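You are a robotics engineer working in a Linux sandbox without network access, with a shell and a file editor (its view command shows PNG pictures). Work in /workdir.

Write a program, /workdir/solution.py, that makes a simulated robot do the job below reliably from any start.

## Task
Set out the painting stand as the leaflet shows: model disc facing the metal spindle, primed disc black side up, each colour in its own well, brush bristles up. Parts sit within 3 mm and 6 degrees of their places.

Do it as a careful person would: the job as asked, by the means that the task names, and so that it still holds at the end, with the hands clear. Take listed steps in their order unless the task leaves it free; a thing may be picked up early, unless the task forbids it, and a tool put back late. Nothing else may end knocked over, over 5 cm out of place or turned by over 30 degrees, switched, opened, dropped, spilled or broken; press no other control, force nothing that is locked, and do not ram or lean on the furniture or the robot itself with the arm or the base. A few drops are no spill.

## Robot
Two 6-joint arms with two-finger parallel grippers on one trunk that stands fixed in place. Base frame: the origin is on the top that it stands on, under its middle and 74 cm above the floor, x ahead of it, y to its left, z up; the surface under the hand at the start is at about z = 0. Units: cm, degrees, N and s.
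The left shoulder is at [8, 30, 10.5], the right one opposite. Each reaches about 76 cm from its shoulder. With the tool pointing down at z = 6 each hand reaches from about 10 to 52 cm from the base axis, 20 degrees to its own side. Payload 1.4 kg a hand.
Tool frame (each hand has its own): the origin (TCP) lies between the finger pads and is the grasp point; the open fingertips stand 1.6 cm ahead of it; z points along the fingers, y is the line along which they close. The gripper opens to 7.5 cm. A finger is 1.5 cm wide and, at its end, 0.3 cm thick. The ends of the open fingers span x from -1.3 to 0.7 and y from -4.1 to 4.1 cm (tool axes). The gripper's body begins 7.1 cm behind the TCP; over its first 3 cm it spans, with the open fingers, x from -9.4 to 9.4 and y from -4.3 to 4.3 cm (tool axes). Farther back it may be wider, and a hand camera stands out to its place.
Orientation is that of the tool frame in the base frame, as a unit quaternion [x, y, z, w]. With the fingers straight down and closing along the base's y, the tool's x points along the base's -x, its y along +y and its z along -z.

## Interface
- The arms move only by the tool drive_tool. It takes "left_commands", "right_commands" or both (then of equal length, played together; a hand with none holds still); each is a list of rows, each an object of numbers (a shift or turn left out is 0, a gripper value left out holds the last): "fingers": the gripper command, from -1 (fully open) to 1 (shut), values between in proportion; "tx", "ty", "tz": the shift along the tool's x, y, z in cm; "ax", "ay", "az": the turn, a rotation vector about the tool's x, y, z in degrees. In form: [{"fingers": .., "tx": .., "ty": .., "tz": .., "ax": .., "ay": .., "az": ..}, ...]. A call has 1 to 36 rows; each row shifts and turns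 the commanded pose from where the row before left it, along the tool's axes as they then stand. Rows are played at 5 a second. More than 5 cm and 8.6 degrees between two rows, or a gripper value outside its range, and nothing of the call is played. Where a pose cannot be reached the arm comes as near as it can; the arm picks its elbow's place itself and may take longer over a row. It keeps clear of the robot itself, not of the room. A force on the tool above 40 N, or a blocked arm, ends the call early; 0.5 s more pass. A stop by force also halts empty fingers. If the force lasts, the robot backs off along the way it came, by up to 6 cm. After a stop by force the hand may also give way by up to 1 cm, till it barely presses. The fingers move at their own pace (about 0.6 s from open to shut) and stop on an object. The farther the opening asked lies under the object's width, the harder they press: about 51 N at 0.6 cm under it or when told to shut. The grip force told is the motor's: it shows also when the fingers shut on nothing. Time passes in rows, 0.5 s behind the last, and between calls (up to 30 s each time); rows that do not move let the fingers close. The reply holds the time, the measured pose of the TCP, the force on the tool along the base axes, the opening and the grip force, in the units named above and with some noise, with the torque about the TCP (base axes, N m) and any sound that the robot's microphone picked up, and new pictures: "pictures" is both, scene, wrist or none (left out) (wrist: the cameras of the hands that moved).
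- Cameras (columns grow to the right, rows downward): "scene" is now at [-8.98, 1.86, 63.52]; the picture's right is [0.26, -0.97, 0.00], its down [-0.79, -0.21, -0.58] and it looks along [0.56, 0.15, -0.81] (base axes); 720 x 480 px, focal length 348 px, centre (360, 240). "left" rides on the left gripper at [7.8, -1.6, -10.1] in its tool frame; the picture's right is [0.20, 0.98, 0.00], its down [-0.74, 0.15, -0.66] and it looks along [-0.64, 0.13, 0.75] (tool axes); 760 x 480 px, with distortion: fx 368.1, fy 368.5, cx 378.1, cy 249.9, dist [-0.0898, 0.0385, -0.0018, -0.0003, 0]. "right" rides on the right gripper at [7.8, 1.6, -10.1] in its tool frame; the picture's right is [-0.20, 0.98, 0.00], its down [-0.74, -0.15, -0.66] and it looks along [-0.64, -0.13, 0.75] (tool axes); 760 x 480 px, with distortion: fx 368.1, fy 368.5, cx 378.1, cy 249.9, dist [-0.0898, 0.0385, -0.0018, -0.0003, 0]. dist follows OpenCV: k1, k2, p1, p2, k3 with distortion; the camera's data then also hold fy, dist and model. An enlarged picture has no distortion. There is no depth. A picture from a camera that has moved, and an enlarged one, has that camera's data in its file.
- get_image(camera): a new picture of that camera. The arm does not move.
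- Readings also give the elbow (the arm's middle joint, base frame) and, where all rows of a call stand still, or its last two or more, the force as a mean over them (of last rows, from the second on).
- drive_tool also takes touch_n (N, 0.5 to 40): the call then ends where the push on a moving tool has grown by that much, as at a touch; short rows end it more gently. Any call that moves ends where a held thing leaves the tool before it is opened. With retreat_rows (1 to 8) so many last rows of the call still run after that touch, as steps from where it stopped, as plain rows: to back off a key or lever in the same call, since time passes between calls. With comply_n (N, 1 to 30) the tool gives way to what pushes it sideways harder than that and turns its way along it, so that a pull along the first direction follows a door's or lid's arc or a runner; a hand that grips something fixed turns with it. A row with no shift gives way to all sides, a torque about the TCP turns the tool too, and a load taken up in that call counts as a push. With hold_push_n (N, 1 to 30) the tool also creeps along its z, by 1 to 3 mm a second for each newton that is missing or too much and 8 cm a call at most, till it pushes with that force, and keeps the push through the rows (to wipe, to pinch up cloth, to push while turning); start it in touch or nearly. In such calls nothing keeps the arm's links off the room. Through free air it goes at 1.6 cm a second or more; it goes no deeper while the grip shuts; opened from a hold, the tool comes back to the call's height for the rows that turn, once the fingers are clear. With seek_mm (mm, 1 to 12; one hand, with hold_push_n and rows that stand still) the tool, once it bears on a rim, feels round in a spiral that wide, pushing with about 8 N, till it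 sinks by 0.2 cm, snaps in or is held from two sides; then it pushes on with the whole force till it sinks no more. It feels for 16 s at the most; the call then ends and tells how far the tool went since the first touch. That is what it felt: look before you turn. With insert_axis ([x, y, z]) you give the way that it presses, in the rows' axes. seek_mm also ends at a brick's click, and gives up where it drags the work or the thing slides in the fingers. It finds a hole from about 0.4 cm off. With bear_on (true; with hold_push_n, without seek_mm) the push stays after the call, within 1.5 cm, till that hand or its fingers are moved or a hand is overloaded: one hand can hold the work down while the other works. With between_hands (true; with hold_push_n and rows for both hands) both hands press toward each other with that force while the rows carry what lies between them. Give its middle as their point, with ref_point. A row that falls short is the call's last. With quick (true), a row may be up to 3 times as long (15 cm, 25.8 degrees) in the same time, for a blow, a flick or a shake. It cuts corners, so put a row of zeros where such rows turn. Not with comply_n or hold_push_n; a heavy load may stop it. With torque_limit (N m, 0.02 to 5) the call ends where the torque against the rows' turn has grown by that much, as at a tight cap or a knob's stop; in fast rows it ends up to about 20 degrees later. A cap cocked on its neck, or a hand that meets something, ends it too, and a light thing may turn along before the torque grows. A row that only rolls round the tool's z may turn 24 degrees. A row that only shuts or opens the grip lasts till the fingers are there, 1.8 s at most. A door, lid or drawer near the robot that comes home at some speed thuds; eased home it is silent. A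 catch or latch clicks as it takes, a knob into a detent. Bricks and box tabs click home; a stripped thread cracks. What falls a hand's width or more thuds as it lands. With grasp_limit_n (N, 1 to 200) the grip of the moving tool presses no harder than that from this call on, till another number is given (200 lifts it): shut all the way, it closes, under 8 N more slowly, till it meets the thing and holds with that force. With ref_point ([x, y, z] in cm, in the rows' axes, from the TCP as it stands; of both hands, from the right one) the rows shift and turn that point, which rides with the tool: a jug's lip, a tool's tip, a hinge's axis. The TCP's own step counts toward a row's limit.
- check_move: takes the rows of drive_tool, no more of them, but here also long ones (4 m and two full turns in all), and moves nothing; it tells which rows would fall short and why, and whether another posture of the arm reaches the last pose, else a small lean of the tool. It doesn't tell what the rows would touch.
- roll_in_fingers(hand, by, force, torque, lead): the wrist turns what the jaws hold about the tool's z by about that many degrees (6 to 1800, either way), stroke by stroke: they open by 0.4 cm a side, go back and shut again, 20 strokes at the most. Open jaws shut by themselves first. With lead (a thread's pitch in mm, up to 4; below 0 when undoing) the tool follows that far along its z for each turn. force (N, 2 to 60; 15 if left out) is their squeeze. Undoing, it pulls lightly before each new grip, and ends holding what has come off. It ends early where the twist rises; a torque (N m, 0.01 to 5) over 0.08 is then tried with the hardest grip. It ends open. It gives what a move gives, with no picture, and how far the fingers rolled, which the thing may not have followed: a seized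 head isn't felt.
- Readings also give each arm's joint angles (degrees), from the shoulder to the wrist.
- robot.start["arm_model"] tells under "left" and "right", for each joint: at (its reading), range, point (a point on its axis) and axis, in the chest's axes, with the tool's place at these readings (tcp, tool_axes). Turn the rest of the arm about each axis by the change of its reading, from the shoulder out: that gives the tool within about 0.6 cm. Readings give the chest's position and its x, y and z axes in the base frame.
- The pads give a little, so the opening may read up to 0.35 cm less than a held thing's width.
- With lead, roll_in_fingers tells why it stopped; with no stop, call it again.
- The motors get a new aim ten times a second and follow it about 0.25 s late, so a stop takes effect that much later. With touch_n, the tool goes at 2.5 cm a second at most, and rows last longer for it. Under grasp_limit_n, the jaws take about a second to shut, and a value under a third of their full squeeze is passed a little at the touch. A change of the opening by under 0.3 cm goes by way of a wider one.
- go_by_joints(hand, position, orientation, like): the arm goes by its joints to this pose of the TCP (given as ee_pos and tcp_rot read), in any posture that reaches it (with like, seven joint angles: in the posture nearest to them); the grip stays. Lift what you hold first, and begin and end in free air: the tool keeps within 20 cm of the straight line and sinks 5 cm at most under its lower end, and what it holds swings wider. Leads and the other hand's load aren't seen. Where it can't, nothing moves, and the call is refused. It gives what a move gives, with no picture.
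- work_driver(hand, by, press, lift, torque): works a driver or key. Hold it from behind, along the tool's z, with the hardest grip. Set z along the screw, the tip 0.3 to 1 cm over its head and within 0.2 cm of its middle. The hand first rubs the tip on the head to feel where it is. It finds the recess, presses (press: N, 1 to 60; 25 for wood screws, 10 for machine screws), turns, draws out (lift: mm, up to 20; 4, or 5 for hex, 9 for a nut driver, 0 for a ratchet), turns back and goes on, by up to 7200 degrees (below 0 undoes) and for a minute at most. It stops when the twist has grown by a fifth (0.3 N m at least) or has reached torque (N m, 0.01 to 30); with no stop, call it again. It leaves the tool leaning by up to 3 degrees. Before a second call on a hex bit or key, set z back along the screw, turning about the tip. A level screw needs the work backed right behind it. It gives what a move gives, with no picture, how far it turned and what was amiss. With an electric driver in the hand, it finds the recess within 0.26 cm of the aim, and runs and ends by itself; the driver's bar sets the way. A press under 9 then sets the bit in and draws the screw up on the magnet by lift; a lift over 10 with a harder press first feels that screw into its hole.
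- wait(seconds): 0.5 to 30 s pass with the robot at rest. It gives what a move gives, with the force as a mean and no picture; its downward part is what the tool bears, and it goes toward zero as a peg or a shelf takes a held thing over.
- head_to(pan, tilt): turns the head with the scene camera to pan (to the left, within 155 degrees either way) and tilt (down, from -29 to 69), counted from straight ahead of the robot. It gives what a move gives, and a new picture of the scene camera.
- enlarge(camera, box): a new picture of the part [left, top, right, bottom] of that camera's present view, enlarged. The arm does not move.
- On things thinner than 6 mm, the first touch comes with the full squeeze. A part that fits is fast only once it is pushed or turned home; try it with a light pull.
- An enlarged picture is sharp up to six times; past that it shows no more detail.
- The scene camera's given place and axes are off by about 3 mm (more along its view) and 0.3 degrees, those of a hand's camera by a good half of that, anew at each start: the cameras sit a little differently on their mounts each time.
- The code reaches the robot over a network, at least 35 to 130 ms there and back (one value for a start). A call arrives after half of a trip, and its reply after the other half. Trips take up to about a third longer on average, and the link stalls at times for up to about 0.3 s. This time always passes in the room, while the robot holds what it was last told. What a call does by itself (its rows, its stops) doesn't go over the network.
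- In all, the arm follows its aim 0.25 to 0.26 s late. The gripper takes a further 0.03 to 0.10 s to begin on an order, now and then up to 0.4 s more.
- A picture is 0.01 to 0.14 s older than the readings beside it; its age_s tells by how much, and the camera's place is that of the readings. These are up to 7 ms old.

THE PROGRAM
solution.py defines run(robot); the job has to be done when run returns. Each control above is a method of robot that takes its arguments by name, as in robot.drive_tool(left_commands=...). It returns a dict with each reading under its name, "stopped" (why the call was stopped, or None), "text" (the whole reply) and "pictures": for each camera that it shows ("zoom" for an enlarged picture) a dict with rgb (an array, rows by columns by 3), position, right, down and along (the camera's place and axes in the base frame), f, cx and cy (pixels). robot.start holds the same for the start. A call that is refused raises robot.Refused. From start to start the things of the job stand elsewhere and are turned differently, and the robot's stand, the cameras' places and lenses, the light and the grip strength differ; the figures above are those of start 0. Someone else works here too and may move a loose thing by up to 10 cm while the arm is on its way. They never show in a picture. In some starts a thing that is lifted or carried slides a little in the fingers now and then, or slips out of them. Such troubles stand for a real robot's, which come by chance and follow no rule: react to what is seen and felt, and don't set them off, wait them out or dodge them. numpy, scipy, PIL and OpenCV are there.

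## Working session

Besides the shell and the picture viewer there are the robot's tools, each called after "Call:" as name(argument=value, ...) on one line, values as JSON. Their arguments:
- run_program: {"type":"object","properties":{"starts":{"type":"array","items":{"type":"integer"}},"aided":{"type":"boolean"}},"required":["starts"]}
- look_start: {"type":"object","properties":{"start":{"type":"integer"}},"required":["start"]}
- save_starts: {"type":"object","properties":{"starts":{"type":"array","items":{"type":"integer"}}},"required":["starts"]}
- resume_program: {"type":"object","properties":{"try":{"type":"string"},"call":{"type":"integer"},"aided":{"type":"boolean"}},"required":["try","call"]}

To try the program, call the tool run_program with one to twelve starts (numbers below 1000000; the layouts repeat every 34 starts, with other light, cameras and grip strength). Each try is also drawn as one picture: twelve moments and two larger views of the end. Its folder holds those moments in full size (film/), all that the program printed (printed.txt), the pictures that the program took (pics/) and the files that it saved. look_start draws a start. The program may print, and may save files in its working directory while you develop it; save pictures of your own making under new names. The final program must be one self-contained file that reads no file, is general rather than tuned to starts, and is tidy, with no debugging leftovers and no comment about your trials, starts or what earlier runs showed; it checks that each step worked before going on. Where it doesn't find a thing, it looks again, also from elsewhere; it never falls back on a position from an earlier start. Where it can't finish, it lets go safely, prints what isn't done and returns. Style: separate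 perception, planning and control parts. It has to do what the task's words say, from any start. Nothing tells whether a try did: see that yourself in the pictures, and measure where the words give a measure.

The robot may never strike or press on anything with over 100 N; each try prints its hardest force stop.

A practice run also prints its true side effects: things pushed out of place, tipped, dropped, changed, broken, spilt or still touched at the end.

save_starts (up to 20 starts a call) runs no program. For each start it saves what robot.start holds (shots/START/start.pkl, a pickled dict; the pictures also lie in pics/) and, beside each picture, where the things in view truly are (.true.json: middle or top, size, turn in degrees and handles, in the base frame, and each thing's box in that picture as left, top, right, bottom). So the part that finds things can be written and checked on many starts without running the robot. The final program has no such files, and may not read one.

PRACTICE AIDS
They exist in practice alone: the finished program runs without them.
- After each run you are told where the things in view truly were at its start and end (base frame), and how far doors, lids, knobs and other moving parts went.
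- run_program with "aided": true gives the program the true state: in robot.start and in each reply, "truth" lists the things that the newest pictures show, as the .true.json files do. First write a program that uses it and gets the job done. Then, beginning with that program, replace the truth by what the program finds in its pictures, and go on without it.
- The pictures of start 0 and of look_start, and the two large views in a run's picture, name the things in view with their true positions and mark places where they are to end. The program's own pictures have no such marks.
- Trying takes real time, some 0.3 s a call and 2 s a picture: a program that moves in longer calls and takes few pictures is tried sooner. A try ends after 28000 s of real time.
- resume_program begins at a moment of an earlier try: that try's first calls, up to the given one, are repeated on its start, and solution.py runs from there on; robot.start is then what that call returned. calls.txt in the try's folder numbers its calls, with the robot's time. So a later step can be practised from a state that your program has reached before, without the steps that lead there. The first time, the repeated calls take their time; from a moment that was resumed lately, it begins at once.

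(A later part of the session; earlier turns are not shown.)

Call:
run_program(starts=[204,205,207,209,210,211,217,218,220,222,236], aided=true)

```text
start 204: the program crashed; ended at 1735 s after 1150 calls; force stops 0; side effects: ps blue is still touched; picture: runs/022_start204/film.png
truly, at the start (base frame, cm): painting stand middle [32.0, 15.7, 4.9], turned -90.0 degrees; model flower disc middle [34.9, 41.9, 7.0], turned -85.0 degrees; primed black disc middle [27.9, 41.3, 7.0], turned -85.0 degrees; white paint jar middle [11.5, -5.1, 2.3], turned 61.0 degrees; blue paint jar middle [12.9, -12.9, 2.3], turned -81.0 degrees; green paint jar middle [14.0, 19.3, 2.3], turned -57.0 degrees; violet paint jar middle [25.6, -27.2, 2.8], turned -17.0 degrees; red paint jar middle [41.6, -21.5, 3.2], turned 92.0 degrees; yellow paint jar middle [37.9, -27.8, 2.8], turned 107.0 degrees; blue flat brush middle [40.6, -12.0, 9.9], turned -92.0 degrees; twin disc holder middle [31.1, 41.6, 1.6], turned -85.0 degrees; painting stand leaflet middle [58.8, 27.5, 13.3], turned -95.0 degrees; paint jar board middle [32.7, -15.3, 1.8], turned -92.0 degrees; brush box middle [27.0, -62.3, 1.0], turned 1.0 degrees
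truly, at the end (base frame, cm): painting stand middle [29.2, 16.6, 4.9], turned -89.0 degrees; model flower disc middle [34.9, 41.9, 7.0], turned -85.0 degrees; primed black disc middle [27.9, 41.3, 7.0], turned -85.0 degrees; white paint jar middle [11.5, -5.1, 2.3], turned 61.0 degrees; blue paint jar middle [33.3, 5.0, 5.2], turned -35.0 degrees; green paint jar middle [14.0, 19.3, 2.3], turned -57.0 degrees; violet paint jar middle [25.6, -27.2, 2.8], turned -17.0 degrees; red paint jar middle [41.6, -21.5, 3.2], turned 92.0 degrees; yellow paint jar middle [37.9, -27.8, 2.8], turned 107.0 degrees; blue flat brush middle [40.6, -12.0, 9.9], turned -92.0 degrees; paint jar board middle [32.7, -15.3, 1.8], turned -92.0 degrees; painting stand leaflet middle [58.8, 27.5, 13.3], turned -95.0 degrees; twin disc holder middle [31.1, 41.6, 1.6], turned -85.0 degrees
Traceback (most recent call last):
  File "solution.py", line 2066, in run
    try: _orun(_Robot(robot))
         ~~~~~^^^^^^^^^^^^^^^
  File "solution.py", line 1988, in run
    job.set_out()
    ~~~~~~~~~~~^^
  File "solution.py", line 1971, in set_out
    self.bring(name)
    ~~~~~~~~~~^^^^^^
  File "solution.py", line 1945, in bring
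    if self.step_toward_place(name):
       ~~~~~~~~~~~~~~~~~~~~~~^^^^^^
  File "solution.py", line 2030, in f
    try: r=o(*a,**k)
           ~^^^^^^^^
  File "solution.py", line 1932, in step_toward_place
    self.carry_on(carrier)
    ~~~~~~~~~~~~~^^^^^^^^^
  File "solution.py", line 2030, in f
    try: r=o(*a,**k)
           ~^^^^^^^^
  File "solution.py", line 1906, in carry_on
    self.put_down(arm, stop)
    ~~~~~~~~~~~~~^^^^^^^^^^^
  File "solution.py", line 2030, in f
    try: r=o(*a,**k)
           ~^^^^^^^^
  File "solution.py", line 1860, in put_down
    self.touch_down(arm, self.thread(arm, stop.pose) if at_goal else stop.pose)
                         ~~~~~~~~~~~^^^^^^^^^^^^^^^^
  File "solution.py", line 2048, in _thr
    r=_ot(a,p); _log('THREAD',int(np.argmin([norm((m@p-r)[:3,3]) for m in AIMS]))); return r
  File "solution.py", line 1874, in thread
    arm.settle(shift(z=0.4) @ aim @ mouth, 0.1 if aim is AIMS[0] else 0.3, 0.4, foot)
    ~~~~~~~~~~^^^^^^^^^^^^^^^^^^^^^^^^^^^^^^^^^^^^^^^^^^^^^^^^^^^^^^^^^^^^^^^^^^^^^^^
  File "solution.py", line 1605, in settle
    self.glide(tool, pace)
    ~~~~~~~~~~^^^^^^^^^^^^
  File "solution.py", line 2030, in f
    try: r=o(*a,**k)
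           ~^^^^^^^^
  File "solution.py", line 1600, in glide
    self.play(self.joints_for(self.tool @ twist(np.linspace(step / count, step, count))))
    ~~~~~~~~~^^^^^^^^^^^^^^^^^^^^^^^^^^^^^^^^^^^^^^^^^^^^^^^^^^^^^^^^^^^^^^^^^^^^^^^^^^^^
  File "solution.py", line 1570, in play
    self.send(rows, poses[chunk[-1]], postures[chunk[-1]], tolerance)
    ~~~~~~~~~^^^^^^^^^^^^^^^^^^^^^^^^^^^^^^^^^^^^^^^^^^^^^^^^^^^^^^^^
  File "solution.py", line 1536, in send
    reply = self.robot.drive_tool(**{f'{self.hand}_commands': rows})
  File "solution.py", line 2008, in f
    if _t.time()-_S['t0']>2400: raise SystemError('dev time cap')
                                ^^^^^^^^^^^^^^^^^^^^^^^^^^^^^^^^^
SystemError: dev time cap

start 205: the program ran to its end; ended at 582 s after 331 calls; force stops 0; side effects: none; picture: runs/022_start205/film.png
truly, at the start (base frame, cm): painting stand middle [31.8, 16.9, 4.9], turned -90.0 degrees; model flower disc middle [35.7, 43.9, 7.0], turned -88.0 degrees; primed black disc middle [28.7, 43.6, 7.0], turned -88.0 degrees; white paint jar middle [40.0, -32.8, 2.0], turned 1.0 degrees; blue paint jar middle [26.9, -34.4, 2.3], turned -86.0 degrees; green paint jar middle [54.6, -11.9, 2.3], turned 33.0 degrees; violet paint jar middle [35.5, -8.2, 3.2], turned -130.0 degrees; red paint jar middle [25.1, -16.8, 3.2], turned 170.0 degrees; yellow paint jar middle [41.9, -20.6, 3.2], turned 69.0 degrees; blue flat brush middle [40.0, -13.5, 9.9], turned -87.0 degrees; paint jar board middle [32.3, -17.4, 1.8], turned -87.0 degrees; twin disc holder middle [32.0, 43.7, 1.6], turned -88.0 degrees; painting stand leaflet middle [61.1, 26.0, 13.3], turned -87.0 degrees; brush box middle [27.0, -62.3, 1.0], turned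 1.0 degrees
truly, at the end (base frame, cm): painting stand middle [31.8, 16.9, 4.9], turned -90.0 degrees; model flower disc middle [39.2, 25.2, 6.9], turned -90.0 degrees; primed black disc middle [29.0, 24.8, 8.6], turned -45.0 degrees; white paint jar middle [38.2, 11.2, 3.7], turned -178.0 degrees; blue paint jar middle [38.2, 4.5, 3.7], turned 9.0 degrees; green paint jar middle [31.8, 11.2, 3.7], turned 23.0 degrees; violet paint jar middle [31.8, 4.5, 3.7], turned 131.0 degrees; red paint jar middle [25.4, 11.2, 3.7], turned -170.0 degrees; yellow paint jar middle [25.4, 4.5, 3.7], turned 68.0 degrees; blue flat brush middle [36.3, 16.5, 9.4], turned -90.0 degrees; painting stand leaflet middle [61.1, 26.0, 13.3], turned -87.0 degrees; paint jar board middle [32.3, -17.4, 1.8], turned -87.0 degrees; twin disc holder middle [31.9, 43.7, 1.6], turned -88.0 degrees
The stand is set out.

start 207: the program ran to its end; ended at 634 s after 385 calls; force stops 0; side effects: none; picture: runs/022_start207/film.png
truly, at the start (base frame, cm): painting stand middle [27.5, -1.7, 4.9], turned -179.0 degrees; model flower disc middle [34.8, 21.1, 7.0], turned -98.0 degrees; primed black disc middle [27.9, 22.1, 7.0], turned -98.0 degrees; white paint jar middle [44.9, -38.4, 2.7], turned 5.0 degrees; blue paint jar middle [58.7, -31.8, 2.3], turned 38.0 degrees; green paint jar middle [42.2, -45.0, 3.2], turned 53.0 degrees; violet paint jar middle [15.3, -45.8, 2.3], turned 171.0 degrees; red paint jar middle [35.4, -21.8, 2.0], turned 176.0 degrees; yellow paint jar middle [35.9, -45.9, 3.2], turned -99.0 degrees; blue flat brush middle [40.6, -32.3, 9.8], turned -90.0 degrees; twin disc holder middle [31.1, 21.6, 1.6], turned -98.0 degrees;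 paint jar board middle [32.6, -36.5, 1.8], turned -90.0 degrees; brush box middle [27.0, -82.3, 1.0], turned 1.0 degrees; painting stand leaflet middle [61.6, 0.1, 13.3], turned -86.0 degrees; red tub middle [24.6, -89.7, 1.8], turned -87.0 degrees
truly, at the end (base frame, cm): painting stand middle [27.5, -1.7, 4.9], turned -179.0 degrees; model flower disc middle [36.2, -8.9, 6.9], turned -179.0 degrees; primed black disc middle [35.3, 1.2, 8.6], turned 15.0 degrees; white paint jar middle [21.8, -8.1, 3.7], turned 48.0 degrees; blue paint jar middle [15.1, -8.2, 3.7], turned 108.0 degrees; green paint jar middle [21.7, -1.7, 3.7], turned 113.0 degrees; violet paint jar middle [15.0, -1.8, 3.7], turned -3.0 degrees; red paint jar middle [21.6, 4.6, 3.7], turned 40.0 degrees; yellow paint jar middle [14.9, 4.6, 3.7], turned 41.0 degrees; blue flat brush middle [27.2, -6.1, 9.4], turned 1.0 degrees; paint jar board middle [32.6, -36.5, 1.8], turned -90.0 degrees; twin disc holder middle [31.1, 21.6, 1.6], turned -98.0 degrees
The stand is set out.

start 209: the program ran to its end; ended at 519 s after 311 calls; force stops 0; side effects: none; picture: runs/022_start209/film.png
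truly, at the start (base frame, cm): painting stand middle [32.8, 16.2, 4.9], turned -94.0 degrees; model flower disc middle [34.5, 43.3, 7.0], turned -96.0 degrees; white paint jar middle [54.2, -17.5, 2.3], turned 127.0 degrees; blue paint jar middle [29.7, -15.8, 3.2], turned -104.0 degrees; green paint jar middle [15.2, -10.0, 2.3], turned 151.0 degrees; violet paint jar middle [36.3, -28.9, 2.0], turned 172.0 degrees; red paint jar middle [37.2, -5.6, 3.2], turned -15.0 degrees; yellow paint jar middle [28.6, -30.7, 2.3], turned 167.0 degrees; blue flat brush middle [40.1, -10.4, 9.9], turned -91.0 degrees; twin disc holder middle [30.7, 43.7, 1.6], turned -96.0 degrees; paint jar board middle [32.2, -13.8, 1.8], turned -91.0 degrees; painting stand leaflet middle [61.3, 9.9, 13.3], turned -89.0 degrees; brush box middle [27.0, -62.3, 1.0], turned 1.0 degrees; red tub middle [24.6, -69.7, 1.8], turned -87.0 degrees
truly, at the end (base frame, cm): painting stand middle [32.8, 16.2, 4.9], turned -94.0 degrees; model flower disc middle [40.7, 24.0, 6.9], turned -94.0 degrees; primed black disc middle [30.5, 24.1, 8.6], turned -48.0 degrees; white paint jar middle [38.9, 10.0, 3.7], turned 134.0 degrees; blue paint jar middle [38.5, 3.4, 3.7], turned -87.0 degrees; green paint jar middle [32.5, 10.4, 3.7], turned -147.0 degrees; violet paint jar middle [32.1, 3.9, 3.7], turned -59.0 degrees; red paint jar middle [26.1, 10.8, 3.7], turned 26.0 degrees; yellow paint jar middle [25.7, 4.2, 3.7], turned -81.0 degrees; blue flat brush middle [37.3, 15.5, 9.4], turned -94.0 degrees; twin disc holder middle [30.7, 43.7, 1.6], turned -96.0 degrees
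The stand is set out.

start 210: the program ran to its end; ended at 572 s after 339 calls; force stops 0; side effects: none; picture: runs/022_start210/film.png
truly, at the start (base frame, cm): painting stand middle [28.2, 28.2, 4.9], turned -178.0 degrees; model flower disc middle [34.3, 48.8, 7.0], turned -86.0 degrees; primed black disc middle [27.4, 48.3, 7.0], turned -86.0 degrees; white paint jar middle [56.9, -7.8, 2.3], turned -93.0 degrees; blue paint jar middle [43.1, -27.8, 2.3], turned 105.0 degrees; green paint jar middle [13.0, -4.4, 2.3], turned -119.0 degrees; violet paint jar middle [20.3, -16.1, 2.7], turned -13.0 degrees; red paint jar middle [35.1, 2.0, 3.2], turned 8.0 degrees; yellow paint jar middle [28.9, 2.5, 3.2], turned 67.0 degrees; blue flat brush middle [40.4, -2.9, 9.9], turned -90.0 degrees; painting stand leaflet middle [61.5, 29.1, 13.3], turned -86.0 degrees; twin disc holder middle [30.6, 48.5, 1.6], turned -86.0 degrees; paint jar board middle [32.6, -6.5, 1.8], turned -90.0 degrees; brush box middle [27.0, -52.3, 1.0], turned 1.0 degrees
truly, at the end (base frame, cm): painting stand middle [28.3, 28.2, 4.9], turned -178.0 degrees; model flower disc middle [37.1, 20.9, 6.9], turned -178.0 degrees; primed black disc middle [36.0, 31.3, 8.6], turned 91.0 degrees; white paint jar middle [22.7, 21.5, 3.7], turned -66.0 degrees; blue paint jar middle [16.0, 21.4, 3.7], turned 157.0 degrees; green paint jar middle [22.5, 28.0, 3.7], turned -22.0 degrees; violet paint jar middle [15.9, 27.7, 3.7], turned -25.0 degrees; red paint jar middle [22.3, 34.4, 3.7], turned 69.0 degrees; yellow paint jar middle [15.6, 34.1, 3.7], turned -111.0 degrees; blue flat brush middle [28.0, 23.7, 9.4], turned 3.0 degrees; painting stand leaflet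 middle [61.5, 29.1, 13.3], turned -86.0 degrees
The stand is set out.

start 211: the program did not end by itself; ended at 478 s after 278 calls; force stops 0; side effects: ps yellow is still touched; picture: runs/022_start211/film.png
truly, at the start (base frame, cm): painting stand middle [32.3, 14.0, 4.9], turned -90.0 degrees; model flower disc middle [34.3, 39.4, 7.0], turned -93.0 degrees; primed black disc middle [27.3, 39.8, 7.0], turned -93.0 degrees; white paint jar middle [17.5, -9.7, 2.3], turned 46.0 degrees; blue paint jar middle [42.1, -6.9, 3.2], turned -128.0 degrees; green paint jar middle [12.6, 5.9, 2.3], turned 143.0 degrees; violet paint jar middle [14.0, -21.0, 2.3], turned 34.0 degrees; red paint jar middle [40.4, -31.5, 2.0], turned 3.0 degrees; yellow paint jar middle [32.2, -14.6, 3.2], turned -116.0 degrees; blue flat brush middle [40.4, -12.9, 9.9], turned -90.0 degrees; twin disc holder middle [30.6, 39.6, 1.6], turned -93.0 degrees; paint jar board middle [32.6, -16.5, 1.8], turned -90.0 degrees; painting stand leaflet middle [59.8, 15.0, 13.3], turned -95.0 degrees; brush box middle [27.0, -62.3, 1.0], turned 1.0 degrees
truly, at the end (base frame, cm): painting stand middle [32.3, 14.0, 4.9], turned -90.0 degrees; model flower disc middle [39.7, 22.3, 6.9], turned -90.0 degrees; primed black disc middle [29.6, 21.8, 8.6], turned -50.0 degrees; white paint jar middle [38.7, 8.2, 3.7], turned 86.0 degrees; blue paint jar middle [38.7, 1.6, 3.7], turned -128.0 degrees; green paint jar middle [32.4, 8.2, 3.7], turned 37.0 degrees; violet paint jar middle [32.3, 1.6, 3.7], turned -165.0 degrees; red paint jar middle [25.9, 8.2, 3.7], turned -168.0 degrees; yellow paint jar middle [26.0, 1.6, 3.9], turned 104.0 degrees; blue flat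 brush middle [40.4, -12.9, 9.9], turned -90.0 degrees; paint jar board middle [32.6, -16.5, 1.8], turned -90.0 degrees; painting stand leaflet middle [59.8, 15.0, 13.3], turned -95.0 degrees; twin disc holder middle [30.6, 39.6, 1.6], turned -93.0 degrees

start 217: the program ran to its end; ended at 572 s after 331 calls; force stops 0; side effects: none; picture: runs/022_start217/film.png
truly, at the start (base frame, cm): painting stand middle [32.5, 26.7, 4.9], turned -93.0 degrees; model flower disc middle [35.5, 52.8, 7.0], turned -92.0 degrees; primed black disc middle [28.5, 53.1, 7.0], turned -92.0 degrees; white paint jar middle [38.8, 6.9, 2.0], turned 0.0 degrees; blue paint jar middle [50.0, -7.2, 2.3], turned 155.0 degrees; green paint jar middle [23.2, 0.8, 3.2], turned -71.0 degrees; violet paint jar middle [10.7, 8.5, 2.3], turned -98.0 degrees; red paint jar middle [4.5, -10.3, 2.3], turned 89.0 degrees; yellow paint jar middle [39.6, -21.2, 2.0], turned -3.0 degrees; blue flat brush middle [40.3, -2.3, 9.9], turned -90.0 degrees; painting stand leaflet middle [61.8, 31.6, 13.3], turned -94.0 degrees; twin disc holder middle [31.7, 53.0, 1.6], turned -92.0 degrees; paint jar board middle [32.5, -5.8, 1.8], turned -90.0 degrees; brush box middle [27.0, -52.3, 1.0], turned 1.0 degrees
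truly, at the end (base frame, cm): painting stand middle [32.5, 26.7, 4.9], turned -93.0 degrees; model flower disc middle [40.5, 34.5, 6.9], turned -94.0 degrees; primed black disc middle [30.2, 34.6, 8.6], turned 101.0 degrees; white paint jar middle [38.6, 20.6, 3.7], turned 169.0 degrees; blue paint jar middle [38.2, 14.0, 3.7], turned 167.0 degrees; green paint jar middle [32.2, 21.0, 3.7], turned -29.0 degrees; violet paint jar middle [31.7, 14.4, 3.7], turned 159.0 degrees; red paint jar middle [25.8, 21.4, 3.7], turned 171.0 degrees; yellow paint jar middle [25.4, 14.8, 3.7], turned 129.0 degrees; blue flat brush middle [37.0, 26.1, 9.4], turned -93.0 degrees; painting stand leaflet middle [61.8, 31.6, 13.3], turned -94.0 degrees
The stand is set out.

start 218: the program ran to its end; ended at 475 s after 293 calls; force stops 0; side effects: none; picture: runs/022_start218/film.png
truly, at the start (base frame, cm): painting stand middle [26.7, -5.1, 4.9], turned -116.0 degrees; model flower disc middle [34.2, 23.3, 7.0], turned -93.0 degrees; primed black disc middle [27.2, 23.7, 7.0], turned -93.0 degrees; white paint jar middle [54.6, -36.0, 2.3], turned -12.0 degrees; blue paint jar middle [43.5, -55.6, 2.3], turned -50.0 degrees; green paint jar middle [31.4, -52.0, 2.3], turned -109.0 degrees; violet paint jar middle [16.9, -47.6, 2.3], turned -99.0 degrees; red paint jar middle [20.2, -31.0, 2.7], turned 51.0 degrees; yellow paint jar middle [25.9, -41.0, 3.2], turned -105.0 degrees; blue flat brush middle [40.8, -32.3, 9.8], turned -91.0 degrees; twin disc holder middle [30.5, 23.5, 1.6], turned -93.0 degrees; paint jar board middle [32.6, -36.5, 1.8], turned -90.0 degrees; painting stand leaflet middle [57.7, 5.0, 13.3], turned -81.0 degrees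; brush box middle [27.0, -82.3, 1.0], turned 1.0 degrees; red tub middle [24.6, -89.7, 1.8], turned -87.0 degrees
truly, at the end (base frame, cm): painting stand middle [26.7, -5.1, 4.9], turned -116.0 degrees; model flower disc middle [36.9, -0.8, 6.9], turned -116.0 degrees; primed black disc middle [27.6, 3.2, 8.6], turned 4.0 degrees; white paint jar middle [29.9, -13.2, 3.7], turned 22.0 degrees; blue paint jar middle [27.0, -19.0, 3.7], turned 24.0 degrees; green paint jar middle [24.1, -10.3, 3.7], turned -5.0 degrees; violet paint jar middle [21.3, -16.2, 3.7], turned -79.0 degrees; red paint jar middle [18.3, -7.5, 3.7], turned 89.0 degrees; yellow paint jar middle [15.5, -13.4, 3.7], turned 10.0 degrees; blue flat brush middle [30.5, -7.4, 9.4], turned -117.0 degrees; twin disc holder middle [30.5, 23.5, 1.6], turned -93.0 degrees; paint jar board middle [32.6, -36.5, 1.8], turned -90.0 degrees
The stand is set out.

start 220: the program ran to its end; ended at 644 s after 361 calls; force stops 0; side effects: none; picture: runs/022_start220/film.png
truly, at the start (base frame, cm): painting stand middle [27.3, 15.9, 4.9], turned 177.0 degrees; model flower disc middle [33.8, 38.4, 7.0], turned -95.0 degrees; primed black disc middle [26.9, 39.0, 7.0], turned -95.0 degrees; white paint jar middle [52.5, -21.4, 2.3], turned -130.0 degrees; blue paint jar middle [25.0, -17.5, 3.2], turned 9.0 degrees; green paint jar middle [9.3, -7.0, 2.3], turned -33.0 degrees; violet paint jar middle [41.7, -32.1, 2.0], turned 1.0 degrees; red paint jar middle [29.7, -30.9, 2.3], turned 2.0 degrees; yellow paint jar middle [15.4, -22.5, 2.3], turned 124.0 degrees; blue flat brush middle [40.4, -12.9, 9.9], turned -90.0 degrees; twin disc holder middle [30.1, 38.7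, 1.6], turned -95.0 degrees; paint jar board middle [32.6, -16.5, 1.8], turned -90.0 degrees; painting stand leaflet middle [57.7, 14.7, 13.3], turned -89.0 degrees
truly, at the end (base frame, cm): painting stand middle [27.3, 15.9, 4.9], turned 177.0 degrees; model flower disc middle [35.1, 8.0, 6.9], turned 176.0 degrees; primed black disc middle [35.3, 18.3, 8.6], turned 64.0 degrees; white paint jar middle [21.1, 9.9, 3.7], turned -73.0 degrees; blue paint jar middle [14.4, 10.2, 3.7], turned 41.0 degrees; green paint jar middle [21.5, 16.3, 3.7], turned -111.0 degrees; violet paint jar middle [14.8, 16.7, 3.7], turned -137.0 degrees; red paint jar middle [21.9, 22.6, 3.7], turned 2.0 degrees; yellow paint jar middle [15.3, 23.1, 3.7], turned 91.0 degrees; blue flat brush middle [26.6, 11.4, 9.4], turned 178.0 degrees; painting stand leaflet middle [57.7, 14.7, 13.3], turned -89.0 degrees; twin disc holder middle [32.0, 38.7, 1.6], turned -81.0 degrees; paint jar board middle [32.6, -16.5, 1.8], turned -90.0 degrees
The stand is set out.

start 222: the program ran to its end; ended at 585 s after 351 calls; force stops 0; side effects: none; picture: runs/022_start222/film.png
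truly, at the start (base frame, cm): painting stand middle [25.6, 13.4, 4.9], turned -85.0 degrees; model flower disc middle [34.4, 44.5, 7.0], turned -84.0 degrees; primed black disc middle [27.5, 43.7, 7.0], turned -84.0 degrees; white paint jar middle [17.6, -15.3, 2.0], turned -90.0 degrees; blue paint jar middle [39.9, -28.8, 2.8], turned -29.0 degrees; green paint jar middle [40.2, -37.9, 2.3], turned 153.0 degrees; violet paint jar middle [12.9, -23.8, 2.3], turned -164.0 degrees; red paint jar middle [40.9, -3.6, 2.3], turned -69.0 degrees; yellow paint jar middle [40.6, -21.0, 3.2], turned 15.0 degrees; blue flat brush middle [40.4, -12.9, 9.9], turned -90.0 degrees; paint jar board middle [32.6, -16.5, 1.8], turned -90.0 degrees; painting stand leaflet middle [57.5, 21.3, 13.3], turned -96.0 degrees; twin disc holder middle [30.7, 44.0, 1.6], turned -84.0 degrees; brush box middle [27.0, -62.3, 1.0], turned 1.0 degrees
truly, at the end (base frame, cm): painting stand middle [25.6, 13.4, 4.9], turned -85.0 degrees; model flower disc middle [32.3, 22.5, 6.9], turned -85.0 degrees; primed black disc middle [22.2, 21.0, 8.6], turned -56.0 degrees; white paint jar middle [32.5, 8.2, 3.7], turned 24.0 degrees; blue paint jar middle [33.1, 1.6, 3.7], turned 8.0 degrees; green paint jar middle [26.2, 7.6, 3.7], turned -147.0 degrees; violet paint jar middle [26.6, 1.1, 3.7], turned 16.0 degrees; red paint jar middle [19.8, 7.1, 3.7], turned -44.0 degrees; yellow paint jar middle [20.3, 0.5, 3.7], turned 35.0 degrees; blue flat brush middle [30.1, 13.5, 9.4], turned -86.0 degrees; painting stand leaflet middle [57.5, 21.3, 13.3], turned -96.0 degrees; twin disc holder middle [30.7, 44.0, 1.6], turned -84.0 degrees; paint jar board middle [32.6, -16.5, 1.8], turned -90.0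 degrees
The stand is set out.

start 236: the program ran to its end; ended at 622 s after 372 calls; force stops 0; side effects: none; picture: runs/022_start236/film.png
truly, at the start (base frame, cm): painting stand middle [27.3, -12.1, 4.9], turned 179.0 degrees; model flower disc middle [34.2, 13.1, 7.0], turned -93.0 degrees; primed black disc middle [27.2, 13.4, 7.0], turned -93.0 degrees; white paint jar middle [32.9, -49.8, 3.2], turned -120.0 degrees; blue paint jar middle [41.3, -61.9, 2.0], turned -5.0 degrees; green paint jar middle [22.8, -36.3, 3.2], turned -29.0 degrees; violet paint jar middle [40.8, -36.1, 3.2], turned 159.0 degrees; red paint jar middle [31.0, -56.7, 3.2], turned -7.0 degrees; yellow paint jar middle [14.8, -53.7, 2.3], turned 93.0 degrees; blue flat brush middle [40.4, -42.9, 9.9], turned -90.0 degrees; twin disc holder middle [30.4, 13.3, 1.6], turned -93.0 degrees; paint jar board middle [32.6, -46.5, 1.8], turned -90.0 degrees; brush box middle [27.0, -92.3, 1.0], turned 1.0 degrees; red tub middle [24.6, -99.7, 1.8], turned -87.0 degrees
truly, at the end (base frame, cm): painting stand middle [29.5, -20.2, 4.9], turned 179.0 degrees; model flower disc middle [37.7, -27.6, 6.9], turned 180.0 degrees; primed black disc middle [37.4, -17.4, 8.6], turned 44.0 degrees; white paint jar middle [23.7, -26.5, 3.7], turned -25.0 degrees; blue paint jar middle [17.1, -26.4, 3.7], turned 42.0 degrees; green paint jar middle [23.6, -20.1, 3.7], turned 135.0 degrees; violet paint jar middle [17.1, -20.0, 3.7], turned 163.0 degrees; red paint jar middle [23.8, -13.6, 3.7], turned 77.0 degrees; yellow paint jar middle [17.1, -13.6, 3.7], turned -83.0 degrees; blue flat brush middle [29.0, -24.6, 9.4], turned 180.0 degrees; painting stand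 leaflet middle [59.5, -18.8, 13.3], turned -82.0 degrees; twin disc holder middle [30.4, 13.3, 1.6], turned -93.0 degrees
The stand is set out.
```

```bash
cd /workdir; python3 ev.py 022 | grep -v "END"
```

```text
204 <21 stand [29.2, 16.7, 4.9] -89.0 0> mod [59 model disc is not where it was] mod [65 model disc is not where it was] LOOK LOOK [137 stand or model disc is nowhere to be seen] pri [143 primed disc is not where it was] pri [149 primed disc is not where it was] [221 stand or primed disc is nowhere to be seen] whi [227 white is not where it was] whi [233 white is not where it was] CRAM0 [347 no hand can bring white to its place] blu [351 blue is not where it was] blu [357 blue is not where it was] [468 blue does not go into its place] [513 blue does not go into its place] 
    n play self.send(rows, poses[chunk[-1]], postures[chunk[-1]], tolerance) ~~~~~~~~~^^^^^^^^^^^^^^^^^^^^^^^^^^^^^^^^^^^^^^^^^^^^^^^^^^^^^^^^ File "solution.py", line 1536, in send reply = self.robot.drive_tool(**{f'{self.hand}_commands': rows}) File "solution.py", line 2008, in f if _t.time()-_S['t0']>2400: raise SystemError('dev time cap') ^^^^^^^^^^^^^^^^^^^^^^^^^^^^^^^^^ SystemError: dev time cap REPEATS {'mod': 4, ' model disc is not where it was]': 4, 'LOOK': 12, 'pri': 4, ' primed disc is not where it was]': 4, 'whi': 6, ' white is not where it was]': 5, 'blu': 5, ' blue is not where it was]': 4, ' blue does not go into its place]': 16}
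205 mod +1 pri HAND +2 whi blu gre vio red yel bru STR-bru STR-mod 
    FINAL mod 0.10/90 pri 0.11/0 whi 0.10/0 blu 0.03/0 gre 0.10/0 vio 0.03/0 red 0.10/0 yel 0.03/0 bru 0.05/0 spin 0.0 
207 mod pri whi blu gre vio red HAND yel bru STR-bru STR-bru [318 brush lies otherwise than it seemed] STR-bru STR-mod STR-mod STR-mod 
    FINAL mod 0.18/90 pri 0.08/0 whi 0.11/0 blu 0.16/0 gre 0.11/0 vio 0.16/0 red 0.03/0 yel 0.15/0 bru 0.12/0 spin 180.0 
209 mod pri HAND +1 whi blu gre vio +2 red yel bru STR-mod 
    FINAL mod 0.09/90 pri 0.10/0 whi 0.13/0 blu 0.18/0 gre 0.11/0 vio 0.18/0 red 0.11/0 yel 0.17/0 bru 0.06/0 spin 0.0 
210 mod pri whi +2 blu gre vio red yel CRAM0 bru STR-mod STR-mod STR-mod 
    FINAL mod 0.25/88 pri 0.06/0 whi 0.11/0 blu 0.14/0 gre 0.03/0 vio 0.07/0 red 0.04/0 yel 0.11/0 bru 0.08/0 spin 181.0 
211 mod pri HAND whi blu gre vio [198 violet is not where it was] vio CRAM-4 (oor212) red +2 yel
217 mod pri HAND +2 whi HAND +1 blu gre vio red yel bru STR-bru 
    FINAL mod 0.26/89 pri 0.11/0 whi 0.04/0 blu 0.05/0 gre 0.10/0 vio 0.17/0 red 0.16/0 yel 0.16/0 bru 0.07/0 spin 0.0 
218 mod pri whi [112 white is not where it was] whi blu gre vio red yel bru 
    FINAL mod 0.13/91 pri 0.08/0 whi 0.09/0 blu 0.06/0 gre 0.07/0 vio 0.06/0 red 0.11/0 yel 0.05/0 bru 0.09/0 spin -1.0 
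220 mod pri <94 twin disc holder [32.0, 38.7, 1.6] -81.0 0> HAND +1 whi blu gre vio +2 red +4 yel CRAM-5 bru +2 STR-mod 
    FINAL mod 0.21/90 pri 0.08/0 whi 0.12/0 blu 0.19/0 gre 0.10/0 vio 0.19/0 red 0.06/0 yel 0.17/0 bru 0.09/0 spin 1.0 
222 mod +1 pri HAND whi whi blu gre vio red yel bru STR-bru STR-mod 
    FINAL mod 0.11/90 pri 0.11/0 whi 0.04/0 blu 0.05/0 gre 0.10/0 vio 0.10/0 red 0.08/0 yel 0.03/0 bru 0.12/0 spin -1.0 
236 <27 stand [29.5, -20.2, 4.9] 179.0 0> mod pri whi blu HAND blu gre vio red yel bru STR-mod 
    FINAL mod 0.16/90 pri 0.15/0 whi 0.11/0 blu 0.12/0 gre 0.11/0 vio 0.03/0 red 0.10/0 yel 0.12/0 bru 0.11/0 spin 1.0 
```

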